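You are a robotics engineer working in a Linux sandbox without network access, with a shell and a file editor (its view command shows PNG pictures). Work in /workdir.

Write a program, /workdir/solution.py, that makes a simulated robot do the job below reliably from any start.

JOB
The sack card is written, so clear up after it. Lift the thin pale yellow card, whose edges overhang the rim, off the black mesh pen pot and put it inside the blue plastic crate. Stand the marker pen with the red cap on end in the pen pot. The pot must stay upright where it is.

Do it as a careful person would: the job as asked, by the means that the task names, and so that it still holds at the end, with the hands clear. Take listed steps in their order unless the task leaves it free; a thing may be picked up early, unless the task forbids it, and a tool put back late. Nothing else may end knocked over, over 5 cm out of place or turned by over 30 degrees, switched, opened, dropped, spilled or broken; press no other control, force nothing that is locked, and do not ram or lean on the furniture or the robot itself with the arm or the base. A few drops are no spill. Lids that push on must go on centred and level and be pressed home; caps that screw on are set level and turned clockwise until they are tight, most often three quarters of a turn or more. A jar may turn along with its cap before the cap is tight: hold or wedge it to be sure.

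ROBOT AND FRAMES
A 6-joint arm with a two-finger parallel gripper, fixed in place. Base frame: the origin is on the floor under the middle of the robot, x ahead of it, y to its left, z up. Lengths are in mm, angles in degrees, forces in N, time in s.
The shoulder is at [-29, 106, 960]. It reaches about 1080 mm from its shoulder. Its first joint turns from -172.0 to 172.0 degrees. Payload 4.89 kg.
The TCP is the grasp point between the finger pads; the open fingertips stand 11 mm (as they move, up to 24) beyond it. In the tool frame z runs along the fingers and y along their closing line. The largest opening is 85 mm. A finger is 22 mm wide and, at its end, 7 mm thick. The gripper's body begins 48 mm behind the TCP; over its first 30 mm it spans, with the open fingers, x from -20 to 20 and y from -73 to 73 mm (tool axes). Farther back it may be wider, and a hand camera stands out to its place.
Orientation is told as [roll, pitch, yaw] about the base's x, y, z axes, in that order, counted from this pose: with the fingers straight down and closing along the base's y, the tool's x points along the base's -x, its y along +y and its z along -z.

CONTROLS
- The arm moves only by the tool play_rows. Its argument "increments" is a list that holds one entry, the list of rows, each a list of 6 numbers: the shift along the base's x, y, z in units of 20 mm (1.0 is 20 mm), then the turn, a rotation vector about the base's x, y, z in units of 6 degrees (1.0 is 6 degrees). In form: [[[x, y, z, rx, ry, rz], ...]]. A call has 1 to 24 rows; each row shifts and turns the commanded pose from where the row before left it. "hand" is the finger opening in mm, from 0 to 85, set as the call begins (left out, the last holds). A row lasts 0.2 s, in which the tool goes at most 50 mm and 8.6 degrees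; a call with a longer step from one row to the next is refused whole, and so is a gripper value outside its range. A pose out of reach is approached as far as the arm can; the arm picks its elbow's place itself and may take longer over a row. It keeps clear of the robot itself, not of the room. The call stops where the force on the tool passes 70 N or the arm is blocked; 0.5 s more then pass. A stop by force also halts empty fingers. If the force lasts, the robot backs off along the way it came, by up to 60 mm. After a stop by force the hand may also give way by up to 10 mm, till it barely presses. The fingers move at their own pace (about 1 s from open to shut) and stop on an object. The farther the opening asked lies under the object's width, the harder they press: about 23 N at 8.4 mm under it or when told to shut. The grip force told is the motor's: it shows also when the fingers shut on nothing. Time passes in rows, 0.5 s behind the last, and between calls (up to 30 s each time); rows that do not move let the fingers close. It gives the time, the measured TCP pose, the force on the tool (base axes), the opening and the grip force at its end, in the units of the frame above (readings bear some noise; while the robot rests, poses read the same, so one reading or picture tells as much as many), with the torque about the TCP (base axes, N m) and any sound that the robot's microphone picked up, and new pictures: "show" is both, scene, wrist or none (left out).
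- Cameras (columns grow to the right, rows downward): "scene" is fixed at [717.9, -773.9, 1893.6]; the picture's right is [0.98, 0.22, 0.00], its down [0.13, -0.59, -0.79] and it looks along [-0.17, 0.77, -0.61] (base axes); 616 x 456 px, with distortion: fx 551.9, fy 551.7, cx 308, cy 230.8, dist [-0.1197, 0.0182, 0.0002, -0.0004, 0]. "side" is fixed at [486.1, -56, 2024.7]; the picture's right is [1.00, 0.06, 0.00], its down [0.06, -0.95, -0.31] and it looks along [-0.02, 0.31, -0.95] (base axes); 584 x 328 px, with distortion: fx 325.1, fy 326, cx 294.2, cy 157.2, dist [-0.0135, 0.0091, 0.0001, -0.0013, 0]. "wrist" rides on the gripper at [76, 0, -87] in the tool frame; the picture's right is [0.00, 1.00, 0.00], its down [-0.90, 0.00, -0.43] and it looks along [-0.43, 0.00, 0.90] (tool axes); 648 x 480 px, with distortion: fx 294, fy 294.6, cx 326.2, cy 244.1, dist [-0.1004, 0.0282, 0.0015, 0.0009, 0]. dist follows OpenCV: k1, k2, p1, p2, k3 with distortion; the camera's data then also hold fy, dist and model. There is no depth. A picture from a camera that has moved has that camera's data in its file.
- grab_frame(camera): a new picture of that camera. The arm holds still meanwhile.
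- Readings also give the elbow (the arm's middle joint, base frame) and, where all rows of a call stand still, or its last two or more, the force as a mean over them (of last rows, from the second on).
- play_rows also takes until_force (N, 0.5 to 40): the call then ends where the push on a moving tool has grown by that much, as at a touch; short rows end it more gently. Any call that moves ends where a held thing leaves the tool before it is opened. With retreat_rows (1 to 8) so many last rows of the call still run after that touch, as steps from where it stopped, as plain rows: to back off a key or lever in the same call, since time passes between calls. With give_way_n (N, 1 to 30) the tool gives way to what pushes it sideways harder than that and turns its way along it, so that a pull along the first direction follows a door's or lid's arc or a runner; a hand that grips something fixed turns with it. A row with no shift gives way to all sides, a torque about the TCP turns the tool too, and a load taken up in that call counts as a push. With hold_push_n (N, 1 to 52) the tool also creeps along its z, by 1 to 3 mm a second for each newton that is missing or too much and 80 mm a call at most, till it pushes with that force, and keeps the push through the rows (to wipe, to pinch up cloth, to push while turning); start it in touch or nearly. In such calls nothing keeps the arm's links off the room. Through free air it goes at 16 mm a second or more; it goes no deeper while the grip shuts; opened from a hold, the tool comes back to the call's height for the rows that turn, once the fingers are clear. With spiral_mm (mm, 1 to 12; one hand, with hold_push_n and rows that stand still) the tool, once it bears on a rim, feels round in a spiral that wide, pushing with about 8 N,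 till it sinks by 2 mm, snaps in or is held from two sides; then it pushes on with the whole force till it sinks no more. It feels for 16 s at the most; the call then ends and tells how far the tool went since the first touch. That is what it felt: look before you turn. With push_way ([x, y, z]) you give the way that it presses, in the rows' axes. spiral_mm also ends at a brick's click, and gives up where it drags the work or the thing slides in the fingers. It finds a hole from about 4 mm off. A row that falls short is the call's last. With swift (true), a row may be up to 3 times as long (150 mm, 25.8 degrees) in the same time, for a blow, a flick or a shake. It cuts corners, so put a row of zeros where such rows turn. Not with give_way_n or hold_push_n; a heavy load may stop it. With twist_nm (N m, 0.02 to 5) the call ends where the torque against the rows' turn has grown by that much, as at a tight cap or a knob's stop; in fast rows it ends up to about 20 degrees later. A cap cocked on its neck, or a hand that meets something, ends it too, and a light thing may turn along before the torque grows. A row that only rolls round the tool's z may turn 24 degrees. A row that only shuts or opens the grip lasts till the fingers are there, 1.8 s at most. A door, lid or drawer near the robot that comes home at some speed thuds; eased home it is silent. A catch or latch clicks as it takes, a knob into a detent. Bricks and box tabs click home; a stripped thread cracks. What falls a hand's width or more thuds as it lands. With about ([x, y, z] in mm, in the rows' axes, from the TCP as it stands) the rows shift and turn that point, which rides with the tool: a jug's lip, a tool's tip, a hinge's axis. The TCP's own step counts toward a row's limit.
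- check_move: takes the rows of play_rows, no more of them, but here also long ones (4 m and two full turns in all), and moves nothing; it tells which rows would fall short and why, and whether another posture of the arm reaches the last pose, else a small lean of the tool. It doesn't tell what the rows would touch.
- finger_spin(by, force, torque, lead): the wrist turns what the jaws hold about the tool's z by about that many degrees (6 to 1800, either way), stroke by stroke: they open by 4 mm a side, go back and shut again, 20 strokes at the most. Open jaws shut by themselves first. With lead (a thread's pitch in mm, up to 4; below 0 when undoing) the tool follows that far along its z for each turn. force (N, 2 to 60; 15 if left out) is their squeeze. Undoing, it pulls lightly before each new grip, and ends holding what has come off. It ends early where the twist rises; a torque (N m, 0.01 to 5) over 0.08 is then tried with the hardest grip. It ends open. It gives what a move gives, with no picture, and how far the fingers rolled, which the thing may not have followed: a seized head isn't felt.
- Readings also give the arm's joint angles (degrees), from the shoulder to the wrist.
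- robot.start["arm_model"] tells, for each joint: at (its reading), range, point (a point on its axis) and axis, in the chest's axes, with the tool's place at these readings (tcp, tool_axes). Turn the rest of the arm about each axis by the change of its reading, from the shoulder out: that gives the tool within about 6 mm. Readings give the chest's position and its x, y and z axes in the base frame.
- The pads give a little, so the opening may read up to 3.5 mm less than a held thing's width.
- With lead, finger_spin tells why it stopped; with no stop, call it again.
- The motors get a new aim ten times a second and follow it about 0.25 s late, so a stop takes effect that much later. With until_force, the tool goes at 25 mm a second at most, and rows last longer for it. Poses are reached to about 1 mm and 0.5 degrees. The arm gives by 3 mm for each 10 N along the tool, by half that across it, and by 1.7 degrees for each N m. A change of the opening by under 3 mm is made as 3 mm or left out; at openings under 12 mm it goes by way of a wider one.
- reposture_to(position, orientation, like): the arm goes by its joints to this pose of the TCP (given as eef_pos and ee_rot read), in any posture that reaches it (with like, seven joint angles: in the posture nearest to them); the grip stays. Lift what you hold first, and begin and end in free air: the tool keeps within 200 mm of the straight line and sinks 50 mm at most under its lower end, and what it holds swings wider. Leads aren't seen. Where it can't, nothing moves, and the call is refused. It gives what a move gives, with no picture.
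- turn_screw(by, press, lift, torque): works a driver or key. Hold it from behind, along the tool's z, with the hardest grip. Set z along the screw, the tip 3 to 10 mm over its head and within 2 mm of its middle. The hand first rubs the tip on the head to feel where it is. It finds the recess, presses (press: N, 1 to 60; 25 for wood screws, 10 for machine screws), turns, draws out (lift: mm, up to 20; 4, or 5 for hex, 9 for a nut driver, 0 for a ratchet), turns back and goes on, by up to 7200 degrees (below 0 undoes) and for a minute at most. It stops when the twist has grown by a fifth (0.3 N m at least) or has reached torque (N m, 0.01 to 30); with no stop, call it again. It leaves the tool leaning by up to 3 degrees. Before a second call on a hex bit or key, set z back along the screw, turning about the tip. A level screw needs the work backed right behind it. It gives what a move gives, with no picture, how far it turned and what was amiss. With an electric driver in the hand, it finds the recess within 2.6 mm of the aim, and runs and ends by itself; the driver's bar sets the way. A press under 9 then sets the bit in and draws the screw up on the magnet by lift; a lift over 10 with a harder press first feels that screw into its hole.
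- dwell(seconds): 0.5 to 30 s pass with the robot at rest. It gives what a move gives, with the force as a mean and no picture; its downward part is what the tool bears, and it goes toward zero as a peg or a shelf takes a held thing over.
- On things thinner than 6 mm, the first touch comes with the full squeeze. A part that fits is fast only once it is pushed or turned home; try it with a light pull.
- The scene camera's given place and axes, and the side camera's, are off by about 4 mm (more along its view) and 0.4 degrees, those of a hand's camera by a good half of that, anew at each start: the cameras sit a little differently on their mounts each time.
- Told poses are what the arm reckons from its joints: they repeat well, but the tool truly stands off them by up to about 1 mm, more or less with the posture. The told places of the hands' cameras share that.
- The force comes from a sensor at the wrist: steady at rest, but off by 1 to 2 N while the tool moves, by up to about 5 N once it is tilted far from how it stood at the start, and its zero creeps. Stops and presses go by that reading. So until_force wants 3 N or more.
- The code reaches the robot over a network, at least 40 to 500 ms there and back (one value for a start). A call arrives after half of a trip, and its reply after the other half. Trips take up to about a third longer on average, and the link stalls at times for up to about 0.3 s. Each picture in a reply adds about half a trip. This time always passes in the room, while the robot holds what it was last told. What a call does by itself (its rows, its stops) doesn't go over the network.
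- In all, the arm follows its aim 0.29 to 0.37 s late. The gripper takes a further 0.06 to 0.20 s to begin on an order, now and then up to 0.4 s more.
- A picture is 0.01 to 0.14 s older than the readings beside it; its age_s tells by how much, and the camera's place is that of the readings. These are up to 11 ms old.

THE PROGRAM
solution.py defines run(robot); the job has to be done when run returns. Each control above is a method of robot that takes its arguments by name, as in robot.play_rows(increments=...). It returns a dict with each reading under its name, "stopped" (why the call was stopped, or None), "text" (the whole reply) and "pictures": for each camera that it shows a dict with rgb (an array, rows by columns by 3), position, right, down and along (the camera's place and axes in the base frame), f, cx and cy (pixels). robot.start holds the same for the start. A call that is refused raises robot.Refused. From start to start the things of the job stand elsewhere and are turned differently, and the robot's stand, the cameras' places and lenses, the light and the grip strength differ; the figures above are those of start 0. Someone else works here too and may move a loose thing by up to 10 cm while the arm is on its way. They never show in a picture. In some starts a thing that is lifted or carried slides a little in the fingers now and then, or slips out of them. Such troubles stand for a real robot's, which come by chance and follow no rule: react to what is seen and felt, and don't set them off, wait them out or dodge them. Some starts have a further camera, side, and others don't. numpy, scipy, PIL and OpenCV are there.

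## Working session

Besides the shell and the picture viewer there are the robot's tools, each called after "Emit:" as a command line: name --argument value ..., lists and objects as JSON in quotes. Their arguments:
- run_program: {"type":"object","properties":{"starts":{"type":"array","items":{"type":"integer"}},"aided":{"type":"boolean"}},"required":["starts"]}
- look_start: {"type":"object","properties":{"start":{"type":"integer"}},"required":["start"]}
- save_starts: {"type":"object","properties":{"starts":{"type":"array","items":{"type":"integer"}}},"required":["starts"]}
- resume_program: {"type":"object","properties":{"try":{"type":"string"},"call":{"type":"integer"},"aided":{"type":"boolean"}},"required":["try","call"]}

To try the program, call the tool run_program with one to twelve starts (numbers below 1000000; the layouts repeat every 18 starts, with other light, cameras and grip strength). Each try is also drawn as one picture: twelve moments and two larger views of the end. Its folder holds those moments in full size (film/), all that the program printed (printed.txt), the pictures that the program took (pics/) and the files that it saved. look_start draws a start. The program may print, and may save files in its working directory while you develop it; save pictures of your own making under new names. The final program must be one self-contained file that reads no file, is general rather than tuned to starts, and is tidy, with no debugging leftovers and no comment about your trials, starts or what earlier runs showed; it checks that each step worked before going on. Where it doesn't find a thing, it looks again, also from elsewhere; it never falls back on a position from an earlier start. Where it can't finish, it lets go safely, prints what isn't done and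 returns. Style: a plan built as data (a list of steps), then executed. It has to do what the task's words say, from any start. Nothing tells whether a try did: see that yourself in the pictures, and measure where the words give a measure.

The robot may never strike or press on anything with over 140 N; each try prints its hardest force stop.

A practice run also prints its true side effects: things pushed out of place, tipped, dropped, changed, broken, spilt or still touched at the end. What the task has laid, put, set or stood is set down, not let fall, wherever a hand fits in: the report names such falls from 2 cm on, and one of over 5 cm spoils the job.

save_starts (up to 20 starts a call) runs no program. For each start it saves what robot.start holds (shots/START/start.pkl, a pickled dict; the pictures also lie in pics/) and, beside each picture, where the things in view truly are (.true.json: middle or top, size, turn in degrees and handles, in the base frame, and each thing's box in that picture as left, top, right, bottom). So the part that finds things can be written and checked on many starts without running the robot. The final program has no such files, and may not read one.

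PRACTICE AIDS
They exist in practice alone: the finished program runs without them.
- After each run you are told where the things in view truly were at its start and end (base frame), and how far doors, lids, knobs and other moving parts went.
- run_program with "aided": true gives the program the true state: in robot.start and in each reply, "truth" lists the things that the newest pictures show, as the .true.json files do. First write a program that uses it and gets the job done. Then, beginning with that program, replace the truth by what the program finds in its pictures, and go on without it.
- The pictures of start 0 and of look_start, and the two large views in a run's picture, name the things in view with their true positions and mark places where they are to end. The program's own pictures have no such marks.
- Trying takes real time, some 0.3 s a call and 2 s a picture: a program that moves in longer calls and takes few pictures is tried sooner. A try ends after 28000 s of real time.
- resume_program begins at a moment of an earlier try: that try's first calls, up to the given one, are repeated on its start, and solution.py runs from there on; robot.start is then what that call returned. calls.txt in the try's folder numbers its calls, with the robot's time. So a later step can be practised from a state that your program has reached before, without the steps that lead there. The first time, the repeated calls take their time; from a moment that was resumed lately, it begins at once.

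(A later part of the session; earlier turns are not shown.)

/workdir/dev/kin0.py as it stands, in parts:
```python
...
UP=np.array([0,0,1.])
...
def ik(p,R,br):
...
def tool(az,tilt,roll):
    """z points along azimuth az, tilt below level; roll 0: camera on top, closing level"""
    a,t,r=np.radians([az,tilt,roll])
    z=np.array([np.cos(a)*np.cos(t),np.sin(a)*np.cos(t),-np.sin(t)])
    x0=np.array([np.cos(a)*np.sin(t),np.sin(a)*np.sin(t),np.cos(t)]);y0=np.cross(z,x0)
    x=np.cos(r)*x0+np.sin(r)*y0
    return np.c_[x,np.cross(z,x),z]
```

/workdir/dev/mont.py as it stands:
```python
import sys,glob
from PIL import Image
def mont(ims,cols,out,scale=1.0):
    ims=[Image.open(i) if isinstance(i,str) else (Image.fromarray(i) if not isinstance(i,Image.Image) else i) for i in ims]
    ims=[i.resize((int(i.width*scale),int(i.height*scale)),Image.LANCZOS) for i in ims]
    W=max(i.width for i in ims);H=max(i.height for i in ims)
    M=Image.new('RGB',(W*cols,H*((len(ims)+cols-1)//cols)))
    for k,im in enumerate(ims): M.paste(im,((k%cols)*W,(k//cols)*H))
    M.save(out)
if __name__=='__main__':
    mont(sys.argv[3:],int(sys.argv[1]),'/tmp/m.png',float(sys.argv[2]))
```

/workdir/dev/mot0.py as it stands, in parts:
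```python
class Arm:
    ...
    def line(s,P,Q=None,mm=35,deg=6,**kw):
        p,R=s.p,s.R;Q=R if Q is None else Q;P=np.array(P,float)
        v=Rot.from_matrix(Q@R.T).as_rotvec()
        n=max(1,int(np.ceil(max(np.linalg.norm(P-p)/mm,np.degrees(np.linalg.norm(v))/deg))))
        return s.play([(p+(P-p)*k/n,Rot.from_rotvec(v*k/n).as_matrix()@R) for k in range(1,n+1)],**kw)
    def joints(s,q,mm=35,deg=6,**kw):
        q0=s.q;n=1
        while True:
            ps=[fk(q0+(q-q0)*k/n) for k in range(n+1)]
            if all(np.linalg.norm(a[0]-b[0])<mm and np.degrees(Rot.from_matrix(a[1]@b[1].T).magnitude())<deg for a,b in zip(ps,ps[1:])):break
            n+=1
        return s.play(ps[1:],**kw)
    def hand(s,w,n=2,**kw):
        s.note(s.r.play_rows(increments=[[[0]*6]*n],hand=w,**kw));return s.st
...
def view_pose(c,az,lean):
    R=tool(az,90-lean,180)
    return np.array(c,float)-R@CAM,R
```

View /tmp/m.png

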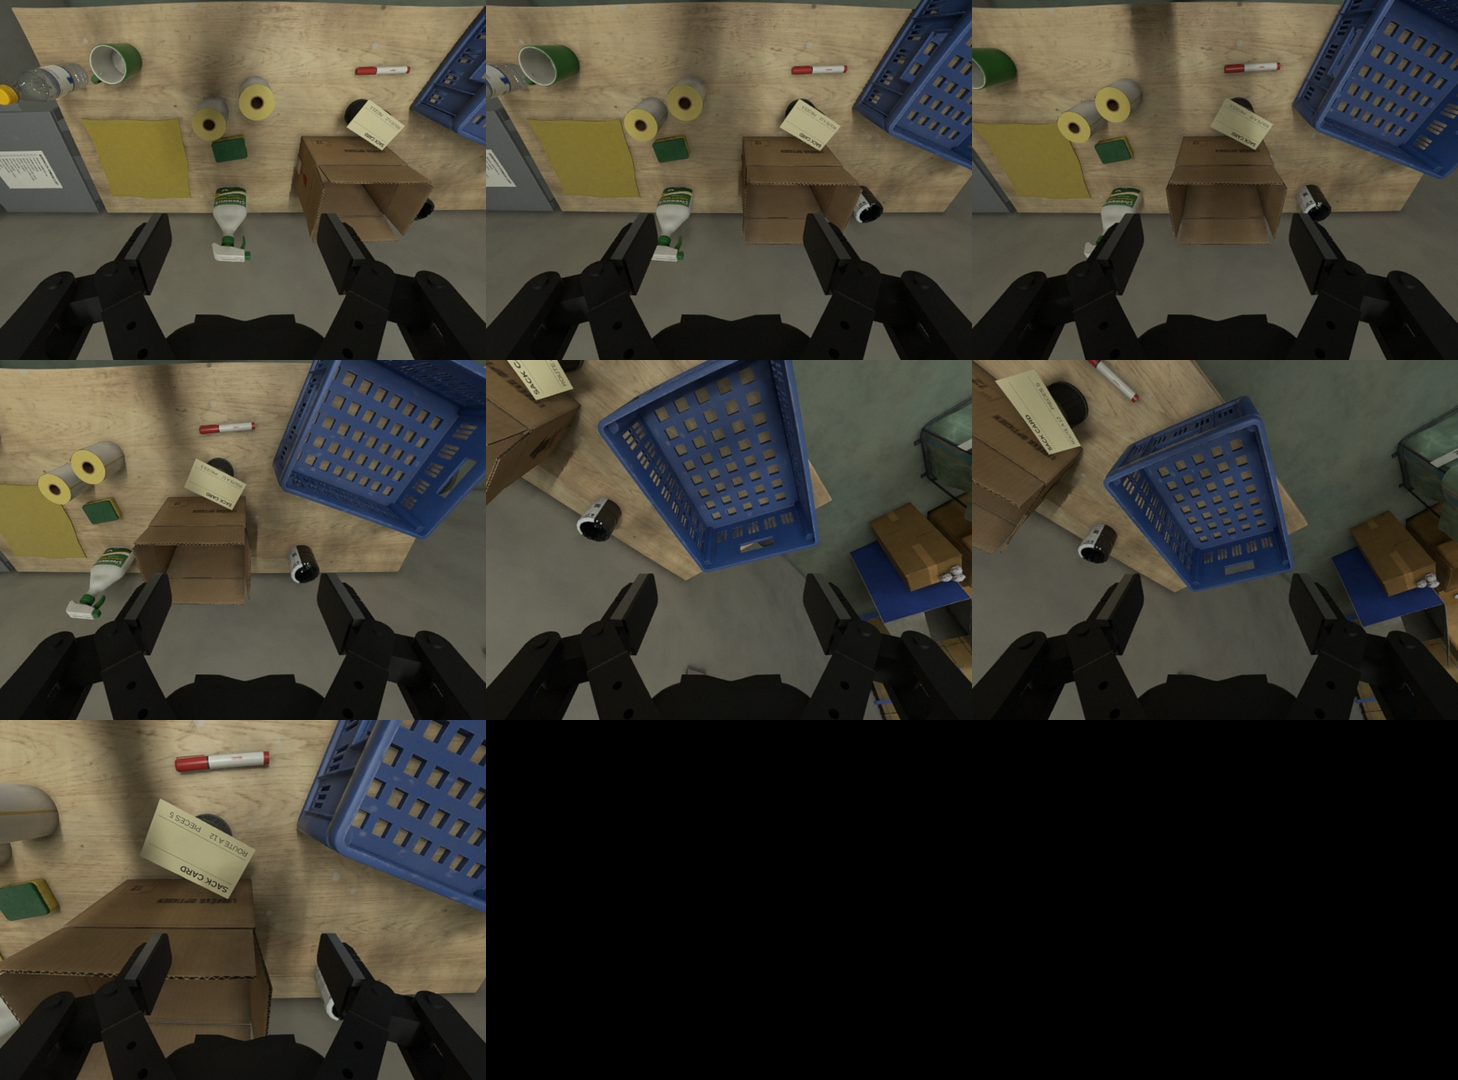

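```bash
cd /workdir/dev; cat > exp2.py <<'EOF'
def run(robot):
    A=Arm(robot);np.set_printoptions(precision=1,suppress=True)
    def rep(n):
        s=A.st;print(n,s['clock'],A.p,s['gripper_width'],s['gripper_force'],s['ft_force'],s['stopped'],[ (t['name'][:6],t['centre'],t.get('yaw'),t.get('tilt'),t.get('foot_top_z')) for t in s.get('truth') or [] if t['name'] in('sack card','pen pot')])
    T=A.truth['sack card'];c=np.array(T['centre']);a=np.radians(T['yaw']+180)
    u=np.array([np.cos(a),np.sin(a),0]);v=np.cross(UP,u)
    R=tool(np.degrees(a)+90,8,-90)
    tip=c-53*u-18*v+[0,0,5];p=tip-24*R[:,2]
    pre=p-60*v
    q=ik(pre+[0,0,200],R,1);print(q,ik(p,R,1))
    A.joints(q,hand=30);rep('over')
    A.line(pre,R,show='both');rep('pre')
    A.line(p,R,mm=15,show='both');rep('in')
    A.hand(0,5,show='both');rep('shut')
    A.line(p+[0,0,60],R,mm=10,show='both');rep('up');print(A.st['text'])
    A.line(p+[0,0,250],R,show='both');rep('up')
    robot.grab_frame(camera='side')
    R2=tool(np.degrees(a)+90,45,-90)
    A.line(A.p,R2,show='both');rep('tilt')
    robot.grab_frame(camera='side')
EOF
cat kin0.py mot0.py exp2.py > ../solution.py
```

```text
(no output)
```

Emit:
run_program --starts '[2]' --aided true

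```text
start 2: the program ran to its end; ended at 18 s after 9 calls; force stops 0; side effects: sack card is still touched; picture: runs/003_start2/film.png
truly, at the start (base frame, mm): sack card middle [498.0, 329.0, 978.0], turned -172.0 degrees; plastic crate middle [692.0, 702.0, 965.0], turned -180.0 degrees; marker pen middle [609.0, 191.0, 889.0], turned 22.0 degrees; pen pot middle [498.0, 329.0, 929.0], turned -172.0 degrees
truly, at the end (base frame, mm): sack card middle [499.0, 317.0, 1207.0], turned -172.0 degrees; plastic crate middle [692.0, 702.0, 965.0], turned -180.0 degrees; marker pen middle [609.0, 191.0, 889.0], turned 22.0 degrees; pen pot middle [498.0, 329.0, 929.0], turned -172.0 degrees; cardboard box front flap middle [742.0, 150.0, 1087.0], turned to 6.0 degrees (shut -90.0, open 60.0); cardboard box left flap middle [828.0, 267.0, 1083.0], turned to 7.0 degrees (shut -90.0, open 60.0)
truly, parts that move: cardboard box front flap turns from -90 (shut) to 60 (open) degrees: 6 at the start, 6 to 6 on the way, 6 at the end; cardboard box left flap turns from -90 (shut) to 60 (open) degrees: 7 at the start, 7 to 7 on the way, 7 at the end; cardboard box right flap turns from -90 (shut) to 60 (open) degrees: 5 at the start, 5 to 5 on the way, 5 at the end; left supplies bench drawer slides from 0 (shut) to 385 (open) mm: 0 at the start, 0 to 0 on the way, 0 at the end
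[-20.2  -0.3 100.5  26.7  29.2 -75.4] [-12.5  10.7 121.8  64.3  22.  -69.6]
over 4.9 [ 459.4  220.5 1185.8] 30.3 0.1 [-5.8, -1.7, 1.1] None [('sack c', [498.0, 329.0, 978.0], -172.0, 0, [978.0, 978.0]), ('pen po', [498.0, 329.0, 929.0], -172.0, 0, [880.0, 978.0])]
pre 6.9 [459.  221.5 987.4] 30.3 0.0 [-5.5, -2.0, 0.6] None [('sack c', [498.0, 329.0, 978.0], -172.0, 0, [978.0, 978.0]), ('pen po', [498.0, 329.0, 929.0], -172.0, 0, [880.0, 978.0])]
in 8.5 [451.4 280.2 986. ] 30.3 0.1 [-5.4, -2.3, 0.7] None [('sack c', [498.0, 329.0, 978.0], -172.0, 0, [978.0, 978.0]), ('pen po', [498.0, 329.0, 929.0], -172.0, 0, [880.0, 978.0])]
shut 10.9 [451.6 280.3 986.8] 0.7 23.8 [-6.1, -2.3, 4.9] None [('sack c', [498.0, 330.0, 982.0], -172.0, 6, [978.0, 987.0]), ('pen po', [498.0, 329.0, 929.0], -172.0, 0, [880.0, 978.0])]
up 12.9 [ 451.3  280.3 1045.7] 0.4 23.7 [-5.0, -1.6, 0.4] None [('sack c', [498.0, 329.0, 1039.0], -172.0, 8, [1033.0, 1046.0]), ('pen po', [498.0, 329.0, 929.0], -172.0, 0, [880.0, 978.0])]
clock: 12.9
eef_pos: [451.3, 280.3, 1045.7]
ee_rot: [81.5, 0.3, 8.0]
ft_force: [-5.0, -1.6, 0.4]
ft_torque: [-0.19, -0.14, -0.78]
gripper_width: 0.4
gripper_force: 23.7
joint angles: [-12.5, 4.8, 0.0, 117.6, 55.4, 22.1, -68.2]
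elbow: [96.0, -1.0, 1384.0]
joints allow a turn about the tool's z of: [240.0, -100.0]
chest position: [-0.1, 0.2, 960.0]
chest axes: [[1.0, 0.0, 0.0], [0.0, 1.0, 0.0], [0.0, 0.0, 1.0]]
up 14.9 [ 451.3  280.9 1236.3] 0.4 23.7 [-5.3, -2.2, 0.5] None [('sack c', [498.0, 330.0, 1230.0], -172.0, 8, [1225.0, 1236.0]), ('pen po', [498.0, 329.0, 929.0], -172.0, 0, [880.0, 978.0])]
tilt 17.3 [ 451.9  279.6 1236.7] 0.4 24.0 [-2.8, -1.1, -0.3] None [('sack c', [499.0, 317.0, 1207.0], -172.0, 45, [1179.0, 1234.0]), ('pen po', [498.0, 329.0, 929.0], -172.0, 0, [880.0, 978.0])]
```

```bash
cd /workdir; ls runs/003_start2/pics/*.png runs/003_start2/film; python3 dev/mont.py 3 0.8 $(ls runs/003_start2/pics/*wrist.png | sed -n '2p;3p;4p;5p;7p') $(ls runs/003_start2/pics/*scene.png | sed -n '2p;4p;7p')  $(ls runs/003_start2/pics/*side.png | tail -1)
```

```text
runs/003_start2/pics/000_scene.png
runs/003_start2/pics/000_side.png
runs/003_start2/pics/000_wrist.png
runs/003_start2/pics/002_scene.png
runs/003_start2/pics/002_wrist.png
runs/003_start2/pics/003_scene.png
runs/003_start2/pics/003_wrist.png
runs/003_start2/pics/004_scene.png
runs/003_start2/pics/004_wrist.png
runs/003_start2/pics/005_scene.png
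runs/003_start2/pics/005_wrist.png
runs/003_start2/pics/006_scene.png
runs/003_start2/pics/006_wrist.png
runs/003_start2/pics/007_side.png
runs/003_start2/pics/008_scene.png
runs/003_start2/pics/008_wrist.png
runs/003_start2/pics/009_side.png

runs/003_start2/film:
00_0s.png
01_7s.png
02_7s.png
03_9s.png
04_11s.png
05_11s.png
06_13s.png
07_13s.png
08_15s.png
09_17s.png
10_17s.png
11_18s.png
```

View /tmp/m.png

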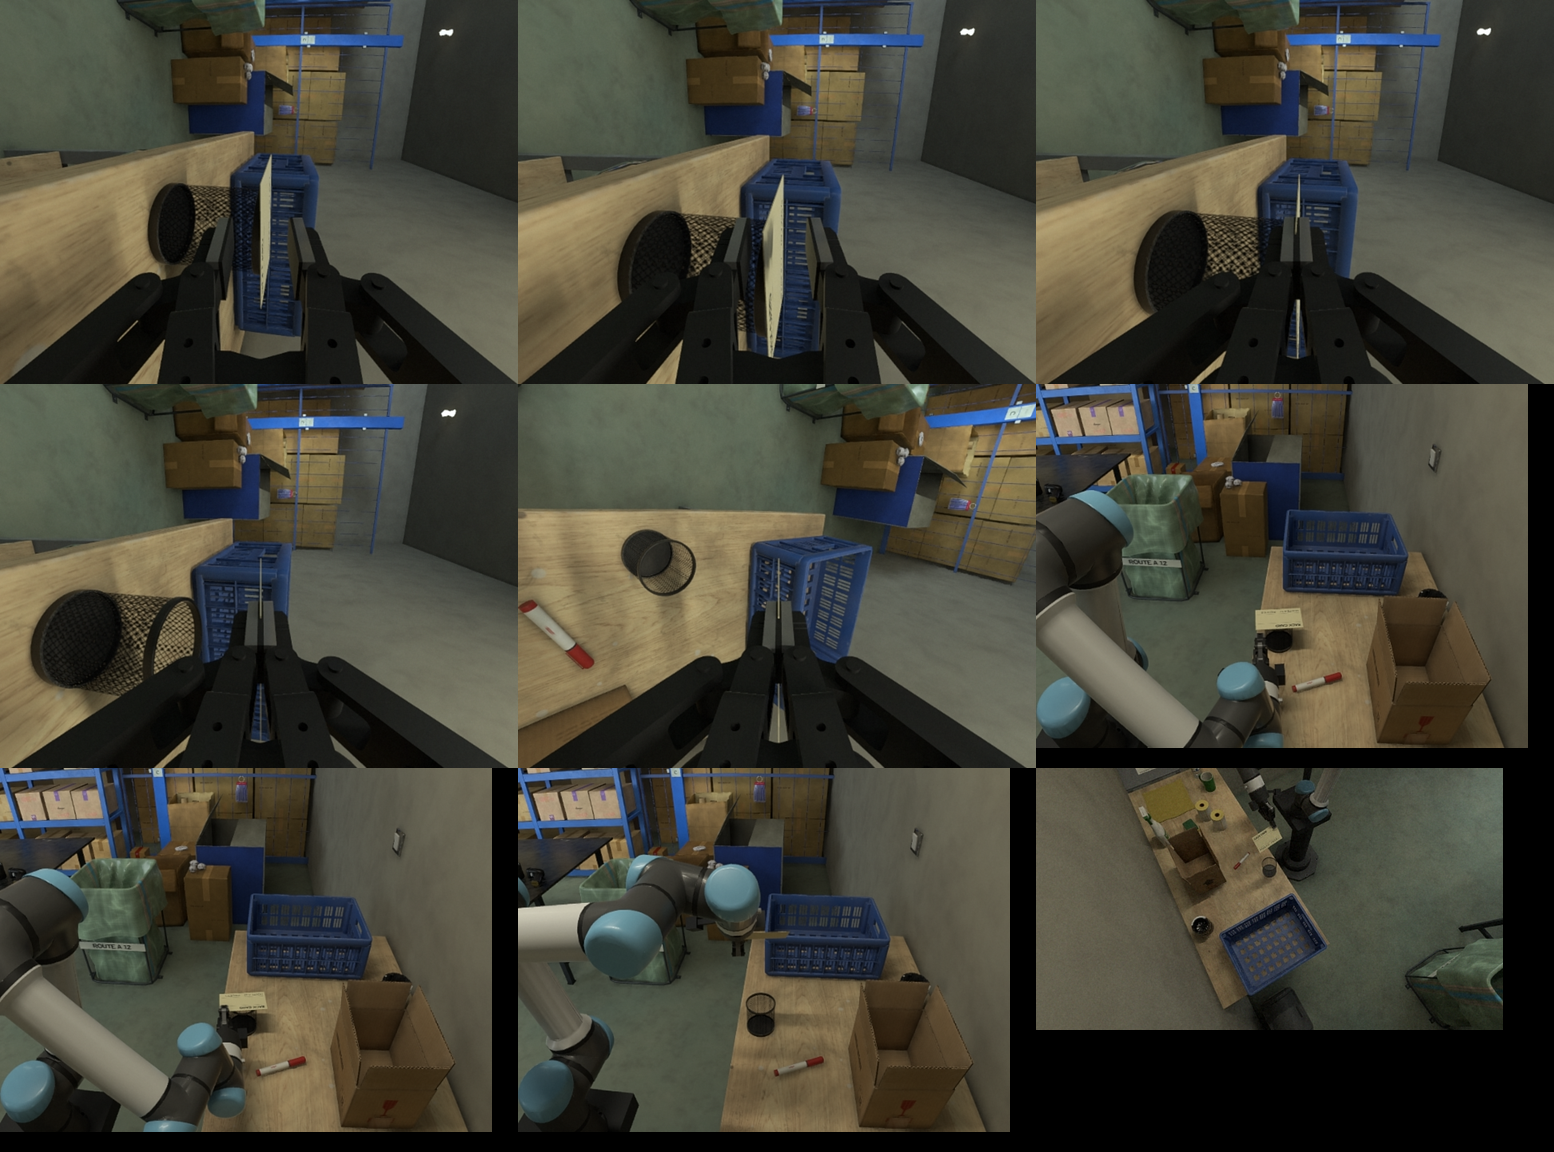

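```bash
cd /workdir/dev; cat > exp1.py <<'EOF'
def run(robot):
    A=Arm(robot)
    out=[];allt={}
    def view(name,c,az,lean):
        p,R=view_pose(c,az,lean);q=ik(p,R,1)
        if q is None: print('no ik',name);return
        st=A.joints(q,show='wrist')
        out.append((name,st['pictures']['wrist'],dict(A.truth),st['eef_pos'],st['ee_rot']))
    for y in [-130,0,130,260]: view('survey',[430,y,1470],0,5)
    c=np.array(A.truth['plastic crate']['centre']);az=np.degrees(np.arctan2(c[1],c[0]-60));d=np.array([np.cos(np.radians(az)),np.sin(np.radians(az)),0])
    view('crate',np.r_[c[:2]-d[:2]*max(260,np.hypot(c[0]-60,c[1])-540),1430],az,15)
    c=np.array(A.truth['sack card']['centre'])
    for dy in (70,-70): view('card',c+[-60,dy,290],0,0)
    c=np.array(A.truth['marker pen']['centre'])
    view('marker',c+[-60,0,380],0,0)
    pickle.dump((robot.start,out),open('views.pkl','wb'))
EOF
cat kin0.py mot0.py exp1.py > ../solution.py
```

```text
(no output)
```

Emit:
run_program --starts '[18,19,20,21,22,23,24,25,26]' --aided true

```text
start 18: the program ran to its end; ended at 17 s after 8 calls; force stops 0; side effects: none; picture: runs/004_start18/film.png
truly, at the start (base frame, mm): sack card middle [538.0, 237.0, 978.0], turned 67.0 degrees; plastic crate middle [649.0, 490.0, 965.0], turned -180.0 degrees; marker pen middle [507.0, -21.0, 889.0], turned 121.0 degrees; pen pot middle [538.0, 237.0, 929.0], turned 67.0 degrees
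truly, at the end (base frame, mm): sack card middle [538.0, 237.0, 978.0], turned 67.0 degrees; plastic crate middle [649.0, 490.0, 965.0], turned -180.0 degrees; marker pen middle [507.0, -21.0, 889.0], turned 121.0 degrees; pen pot middle [538.0, 237.0, 929.0], turned 67.0 degrees; cardboard box front flap middle [742.0, 100.0, 1087.0], turned to 6.0 degrees (shut -90.0, open 60.0); label roll middle [497.0, -150.0, 932.0], turned 0.0 degrees; cardboard box right flap middle [828.0, -16.0, 1083.0], turned to 5.0 degrees (shut -90.0, open 60.0); label roll middle [547.0, -260.0, 932.0], turned 0.0 degrees; cardboard box left flap middle [828.0, 217.0, 1083.0], turned to 7.0 degrees (shut -90.0, open 60.0); cardboard box middle [828.0, 100.0, 961.0], turned -90.0 degrees; cardboard box back flap middle [913.0, 100.0, 1088.0], turned to 4.0 degrees (shut -90.0, open 60.0); sponge middle [778.0, -220.0, 896.0]
truly, parts that move: cardboard box front flap turns from -90 (shut) to 60 (open) degrees: 6 at the start, 6 to 6 on the way, 6 at the end; cardboard box right flap turns from -90 (shut) to 60 (open) degrees: 5 at the start, 5 to 5 on the way, 5 at the end; cardboard box left flap turns from -90 (shut) to 60 (open) degrees: 7 at the start, 7 to 7 on the way, 7 at the end; cardboard box back flap turns from -90 (shut) to 60 (open) degrees: 4 at the start, 4 to 4 on the way, 4 at the end; left supplies bench drawer slides from 0 (shut) to 385 (open) mm: 0 at the start, 0 to 0 on the way, 0 at the end

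start 19: the program ran to its end; ended at 18 s after 8 calls; force stops 0; side effects: none; picture: runs/004_start19/film.png
truly, at the start (base frame, mm): sack card middle [584.0, -16.0, 978.0], turned -100.0 degrees; plastic crate middle [654.0, 544.0, 965.0], turned 3.0 degrees; marker pen middle [493.0, 160.0, 889.0], turned -92.0 degrees; pen pot middle [584.0, -16.0, 929.0], turned -100.0 degrees
truly, at the end (base frame, mm): sack card middle [584.0, -16.0, 978.0], turned -100.0 degrees; plastic crate middle [654.0, 544.0, 965.0], turned 3.0 degrees; marker pen middle [493.0, 160.0, 889.0], turned -92.0 degrees; pen pot middle [584.0, -16.0, 929.0], turned -100.0 degrees; cardboard box front flap middle [742.0, 50.0, 1087.0], turned to 6.0 degrees (shut -90.0, open 60.0); cardboard box left flap middle [828.0, 167.0, 1083.0], turned to 7.0 degrees (shut -90.0, open 60.0); cardboard box right flap middle [828.0, -66.0, 1083.0], turned to 5.0 degrees (shut -90.0, open 60.0); cardboard box middle [828.0, 50.0, 961.0], turned -90.0 degrees; cardboard box back flap middle [913.0, 50.0, 1088.0], turned to 4.0 degrees (shut -90.0, open 60.0)
truly, parts that move: cardboard box front flap turns from -90 (shut) to 60 (open) degrees: 6 at the start, 6 to 6 on the way, 6 at the end; cardboard box right flap turns from -90 (shut) to 60 (open) degrees: 5 at the start, 5 to 5 on the way, 5 at the end; cardboard box left flap turns from -90 (shut) to 60 (open) degrees: 7 at the start, 7 to 7 on the way, 7 at the end; cardboard box back flap turns from -90 (shut) to 60 (open) degrees: 4 at the start, 4 to 4 on the way, 4 at the end; spray bottle trigger turns from 0 (shut) to 20 (open) degrees: -0 at the start, -0 to -0 on the way, -0 at the end

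start 20: the program ran to its end; ended at 20 s after 8 calls; force stops 0; side effects: none; picture: runs/004_start20/film.png
truly, at the start (base frame, mm): sack card middle [498.0, 329.0, 978.0], turned -172.0 degrees; plastic crate middle [692.0, 702.0, 965.0], turned -180.0 degrees; marker pen middle [609.0, 191.0, 889.0], turned 22.0 degrees; pen pot middle [498.0, 329.0, 929.0], turned -172.0 degrees
truly, at the end (base frame, mm): sack card middle [498.0, 329.0, 978.0], turned -172.0 degrees; plastic crate middle [692.0, 702.0, 965.0], turned -180.0 degrees; marker pen middle [609.0, 191.0, 889.0], turned 22.0 degrees; pen pot middle [498.0, 329.0, 929.0], turned -172.0 degrees; cardboard box front flap middle [742.0, 150.0, 1087.0], turned to 6.0 degrees (shut -90.0, open 60.0); cardboard box left flap middle [828.0, 267.0, 1083.0], turned to 7.0 degrees (shut -90.0, open 60.0); cardboard box right flap middle [828.0, 34.0, 1083.0], turned to 5.0 degrees (shut -90.0, open 60.0); cardboard box back flap middle [913.0, 150.0, 1088.0], turned to 4.0 degrees (shut -90.0, open 60.0); cardboard box middle [828.0, 150.0, 961.0], turned -90.0 degrees; label roll middle [609.0, -100.0, 932.0], turned 0.0 degrees
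truly, parts that move: cardboard box front flap turns from -90 (shut) to 60 (open) degrees: 6 at the start, 6 to 6 on the way, 6 at the end; cardboard box right flap turns from -90 (shut) to 60 (open) degrees: 5 at the start, 5 to 5 on the way, 5 at the end; cardboard box left flap turns from -90 (shut) to 60 (open) degrees: 7 at the start, 7 to 7 on the way, 7 at the end; cardboard box back flap turns from -90 (shut) to 60 (open) degrees: 4 at the start, 4 to 4 on the way, 4 at the end

start 21: the program ran to its end; ended at 22 s after 8 calls; force stops 0; side effects: none; picture: runs/004_start21/film.png
truly, at the start (base frame, mm): sack card middle [600.0, 234.0, 978.0], turned -87.0 degrees; plastic crate middle [609.0, 653.0, 965.0], turned -162.0 degrees; marker pen middle [688.0, 5.0, 889.0], turned 81.0 degrees; pen pot middle [600.0, 234.0, 929.0], turned -87.0 degrees
truly, at the end (base frame, mm): sack card middle [600.0, 234.0, 978.0], turned -87.0 degrees; plastic crate middle [609.0, 653.0, 965.0], turned -162.0 degrees; marker pen middle [688.0, 5.0, 889.0], turned 81.0 degrees; pen pot middle [600.0, 234.0, 929.0], turned -87.0 degrees; cardboard box front flap middle [742.0, 100.0, 1087.0], turned to 6.0 degrees (shut -90.0, open 60.0); cardboard box right flap middle [828.0, -16.0, 1083.0], turned to 5.0 degrees (shut -90.0, open 60.0); cardboard box back flap middle [913.0, 100.0, 1088.0], turned to 4.0 degrees (shut -90.0, open 60.0); cardboard box left flap middle [828.0, 217.0, 1083.0], turned to 7.0 degrees (shut -90.0, open 60.0); cardboard box middle [828.0, 100.0, 961.0], turned -90.0 degrees; label roll middle [613.0, -150.0, 932.0], turned 0.0 degrees; spray bottle trigger middle [948.0, -183.0, 1105.0], turned to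 -0.0 degrees (shut 0.0, open 20.0); label roll middle [663.0, -260.0, 932.0], turned 0.0 degrees; sponge middle [778.0, -220.0, 896.0]; spray bottle middle [948.0, -220.0, 1015.0], turned -90.0 degrees
truly, parts that move: cardboard box front flap turns from -90 (shut) to 60 (open) degrees: 6 at the start, 6 to 6 on the way, 6 at the end; cardboard box right flap turns from -90 (shut) to 60 (open) degrees: 5 at the start, 5 to 5 on the way, 5 at the end; cardboard box left flap turns from -90 (shut) to 60 (open) degrees: 7 at the start, 7 to 7 on the way, 7 at the end; cardboard box back flap turns from -90 (shut) to 60 (open) degrees: 4 at the start, 4 to 4 on the way, 4 at the end; left supplies bench drawer slides from 0 (shut) to 385 (open) mm: 0 at the start, 0 to 0 on the way, 0 at the end; spray bottle trigger turns from 0 (shut) to 20 (open) degrees: -0 at the start, -0 to -0 on the way, -0 at the end

start 22: the program ran to its end; ended at 16 s after 8 calls; force stops 0; side effects: none; picture: runs/004_start22/film.png
truly, at the start (base frame, mm): sack card middle [538.0, 285.0, 978.0], turned 154.0 degrees; plastic crate middle [701.0, 636.0, 965.0], turned 156.0 degrees; marker pen middle [549.0, 133.0, 889.0], turned -160.0 degrees; pen pot middle [538.0, 285.0, 929.0], turned 154.0 degrees
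truly, at the end (base frame, mm): sack card middle [538.0, 285.0, 978.0], turned 154.0 degrees; plastic crate middle [701.0, 636.0, 965.0], turned 156.0 degrees; marker pen middle [549.0, 133.0, 889.0], turned -160.0 degrees; pen pot middle [538.0, 285.0, 929.0], turned 154.0 degrees; cardboard box front flap middle [792.0, 150.0, 1087.0], turned to 6.0 degrees (shut -90.0, open 60.0); cardboard box right flap middle [878.0, 34.0, 1083.0], turned to 5.0 degrees (shut -90.0, open 60.0); cardboard box left flap middle [878.0, 267.0, 1083.0], turned to 7.0 degrees (shut -90.0, open 60.0); label roll middle [662.0, -100.0, 932.0], turned 0.0 degrees; cardboard box middle [878.0, 150.0, 961.0], turned -90.0 degrees; cardboard box back flap middle [963.0, 150.0, 1088.0], turned to 4.0 degrees (shut -90.0, open 60.0); label roll middle [712.0, -210.0, 932.0], turned 0.0 degrees
truly, parts that move: cardboard box front flap turns from -90 (shut) to 60 (open) degrees: 6 at the start, 6 to 6 on the way, 6 at the end; cardboard box left flap turns from -90 (shut) to 60 (open) degrees: 7 at the start, 7 to 7 on the way, 7 at the end; cardboard box right flap turns from -90 (shut) to 60 (open) degrees: 5 at the start, 5 to 5 on the way, 5 at the end; cardboard box back flap turns from -90 (shut) to 60 (open) degrees: 4 at the start, 4 to 4 on the way, 4 at the end

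start 23: the program ran to its end; ended at 17 s after 8 calls; force stops 0; side effects: none; picture: runs/004_start23/film.png
truly, at the start (base frame, mm): sack card middle [626.0, 191.0, 978.0], turned -119.0 degrees; plastic crate middle [529.0, 566.0, 965.0], turned 71.0 degrees; marker pen middle [511.0, 218.0, 889.0], turned -86.0 degrees; pen pot middle [626.0, 191.0, 929.0], turned -119.0 degrees; cardboard box front flap middle [692.0, 150.0, 1087.0], turned to 6.0 degrees (shut -90.0, open 60.0); cardboard box right flap middle [778.0, 34.0, 1083.0], turned to 5.0 degrees (shut -90.0, open 60.0); label roll middle [573.0, -100.0, 932.0], turned 0.0 degrees; cardboard box left flap middle [778.0, 267.0, 1083.0], turned to 7.0 degrees (shut -90.0, open 60.0); cardboard box back flap middle [863.0, 150.0, 1088.0], turned to 4.0 degrees (shut -90.0, open 60.0); label roll middle [623.0, -210.0, 932.0], turned 0.0 degrees; cardboard box middle [778.0, 150.0, 961.0], turned -90.0 degrees
truly, at the end (base frame, mm): sack card middle [626.0, 191.0, 978.0], turned -119.0 degrees; plastic crate middle [529.0, 566.0, 965.0], turned 71.0 degrees; marker pen middle [511.0, 218.0, 889.0], turned -86.0 degrees; pen pot middle [626.0, 191.0, 929.0], turned -119.0 degrees; cardboard box front flap middle [692.0, 150.0, 1087.0], turned to 6.0 degrees (shut -90.0, open 60.0); cardboard box left flap middle [778.0, 267.0, 1083.0], turned to 7.0 degrees (shut -90.0, open 60.0); cardboard box right flap middle [778.0, 34.0, 1083.0], turned to 5.0 degrees (shut -90.0, open 60.0); cardboard box back flap middle [863.0, 150.0, 1088.0], turned to 4.0 degrees (shut -90.0, open 60.0); cardboard box middle [778.0, 150.0, 961.0], turned -90.0 degrees; label roll middle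 [573.0, -100.0, 932.0], turned 0.0 degrees
truly, parts that move: cardboard box front flap turns from -90 (shut) to 60 (open) degrees: 6 at the start, 6 to 6 on the way, 6 at the end; cardboard box right flap turns from -90 (shut) to 60 (open) degrees: 5 at the start, 5 to 5 on the way, 5 at the end; cardboard box left flap turns from -90 (shut) to 60 (open) degrees: 7 at the start, 7 to 7 on the way, 7 at the end; cardboard box back flap turns from -90 (shut) to 60 (open) degrees: 4 at the start, 4 to 4 on the way, 4 at the end; spray bottle trigger turns from 0 (shut) to 20 (open) degrees: -0 at the start, -0 to -0 on the way, -0 at the end

start 24: the program ran to its end; ended at 20 s after 8 calls; force stops 0; side effects: none; picture: runs/004_start24/film.png
truly, at the start (base frame, mm): sack card middle [440.0, 453.0, 978.0], turned 107.0 degrees; plastic crate middle [626.0, 696.0, 965.0], turned -180.0 degrees; marker pen middle [512.0, 263.0, 889.0], turned 173.0 degrees; pen pot middle [440.0, 453.0, 929.0], turned 107.0 degrees
truly, at the end (base frame, mm): sack card middle [440.0, 453.0, 978.0], turned 107.0 degrees; plastic crate middle [626.0, 696.0, 965.0], turned -180.0 degrees; marker pen middle [512.0, 263.0, 889.0], turned 173.0 degrees; pen pot middle [440.0, 453.0, 929.0], turned 107.0 degrees; cardboard box front flap middle [692.0, 150.0, 1087.0], turned to 6.0 degrees (shut -90.0, open 60.0); cardboard box left flap middle [778.0, 267.0, 1083.0], turned to 7.0 degrees (shut -90.0, open 60.0); cardboard box right flap middle [778.0, 34.0, 1083.0], turned to 5.0 degrees (shut -90.0, open 60.0); cardboard box back flap middle [863.0, 150.0, 1088.0], turned to 4.0 degrees (shut -90.0, open 60.0); cardboard box middle [778.0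, 150.0, 961.0], turned -90.0 degrees; label roll middle [498.0, -23.0, 932.0], turned 0.0 degrees
truly, parts that move: cardboard box right flap turns from -90 (shut) to 60 (open) degrees: 5 at the start, 5 to 5 on the way, 5 at the end; cardboard box front flap turns from -90 (shut) to 60 (open) degrees: 6 at the start, 6 to 6 on the way, 6 at the end; cardboard box left flap turns from -90 (shut) to 60 (open) degrees: 7 at the start, 7 to 7 on the way, 7 at the end; cardboard box back flap turns from -90 (shut) to 60 (open) degrees: 4 at the start, 4 to 4 on the way, 4 at the end

start 25: the program ran to its end; ended at 19 s after 8 calls; force stops 0; side effects: none; picture: runs/004_start25/film.png
truly, at the start (base frame, mm): sack card middle [500.0, 317.0, 978.0], turned 45.0 degrees; plastic crate middle [711.0, 617.0, 965.0], turned 92.0 degrees; marker pen middle [469.0, 114.0, 889.0], turned 98.0 degrees; pen pot middle [500.0, 317.0, 929.0], turned 45.0 degrees
truly, at the end (base frame, mm): sack card middle [500.0, 317.0, 978.0], turned 45.0 degrees; plastic crate middle [711.0, 617.0, 965.0], turned 92.0 degrees; marker pen middle [469.0, 114.0, 889.0], turned 98.0 degrees; pen pot middle [500.0, 317.0, 929.0], turned 45.0 degrees; cardboard box front flap middle [742.0, 100.0, 1087.0], turned to 6.0 degrees (shut -90.0, open 60.0); label roll middle [548.0, -99.0, 932.0], turned 0.0 degrees; cardboard box left flap middle [828.0, 217.0, 1083.0], turned to 7.0 degrees (shut -90.0, open 60.0); cardboard box right flap middle [828.0, -16.0, 1083.0], turned to 5.0 degrees (shut -90.0, open 60.0); cardboard box middle [828.0, 100.0, 961.0], turned -90.0 degrees; label roll middle [598.0, -209.0, 932.0], turned 0.0 degrees; cardboard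 box back flap middle [913.0, 100.0, 1088.0], turned to 4.0 degrees (shut -90.0, open 60.0)
truly, parts that move: cardboard box front flap turns from -90 (shut) to 60 (open) degrees: 6 at the start, 6 to 6 on the way, 6 at the end; cardboard box right flap turns from -90 (shut) to 60 (open) degrees: 5 at the start, 5 to 5 on the way, 5 at the end; cardboard box left flap turns from -90 (shut) to 60 (open) degrees: 7 at the start, 7 to 7 on the way, 7 at the end; cardboard box back flap turns from -90 (shut) to 60 (open) degrees: 4 at the start, 4 to 4 on the way, 4 at the end

start 26: the program ran to its end; ended at 17 s after 8 calls; force stops 0; side effects: none; picture: runs/004_start26/film.png
truly, at the start (base frame, mm): sack card middle [527.0, 288.0, 978.0], turned -102.0 degrees; plastic crate middle [597.0, 640.0, 965.0], turned 132.0 degrees; marker pen middle [509.0, 154.0, 889.0], turned 19.0 degrees; pen pot middle [527.0, 288.0, 929.0], turned -102.0 degrees
truly, at the end (base frame, mm): sack card middle [527.0, 288.0, 978.0], turned -102.0 degrees; plastic crate middle [597.0, 640.0, 965.0], turned 132.0 degrees; marker pen middle [509.0, 154.0, 889.0], turned 19.0 degrees; pen pot middle [527.0, 288.0, 929.0], turned -102.0 degrees; cardboard box front flap middle [692.0, 150.0, 1087.0], turned to 6.0 degrees (shut -90.0, open 60.0); cardboard box left flap middle [778.0, 267.0, 1083.0], turned to 7.0 degrees (shut -90.0, open 60.0); cardboard box right flap middle [778.0, 34.0, 1083.0], turned to 5.0 degrees (shut -90.0, open 60.0); cardboard box back flap middle [863.0, 150.0, 1088.0], turned to 4.0 degrees (shut -90.0, open 60.0); cardboard box middle [778.0, 150.0, 961.0], turned -90.0 degrees; label roll middle [498.0,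 -129.0, 932.0], turned 0.0 degrees
truly, parts that move: cardboard box right flap turns from -90 (shut) to 60 (open) degrees: 5 at the start, 5 to 5 on the way, 5 at the end; cardboard box front flap turns from -90 (shut) to 60 (open) degrees: 6 at the start, 6 to 6 on the way, 6 at the end; cardboard box left flap turns from -90 (shut) to 60 (open) degrees: 7 at the start, 7 to 7 on the way, 7 at the end; cardboard box back flap turns from -90 (shut) to 60 (open) degrees: 4 at the start, 4 to 4 on the way, 4 at the end
```

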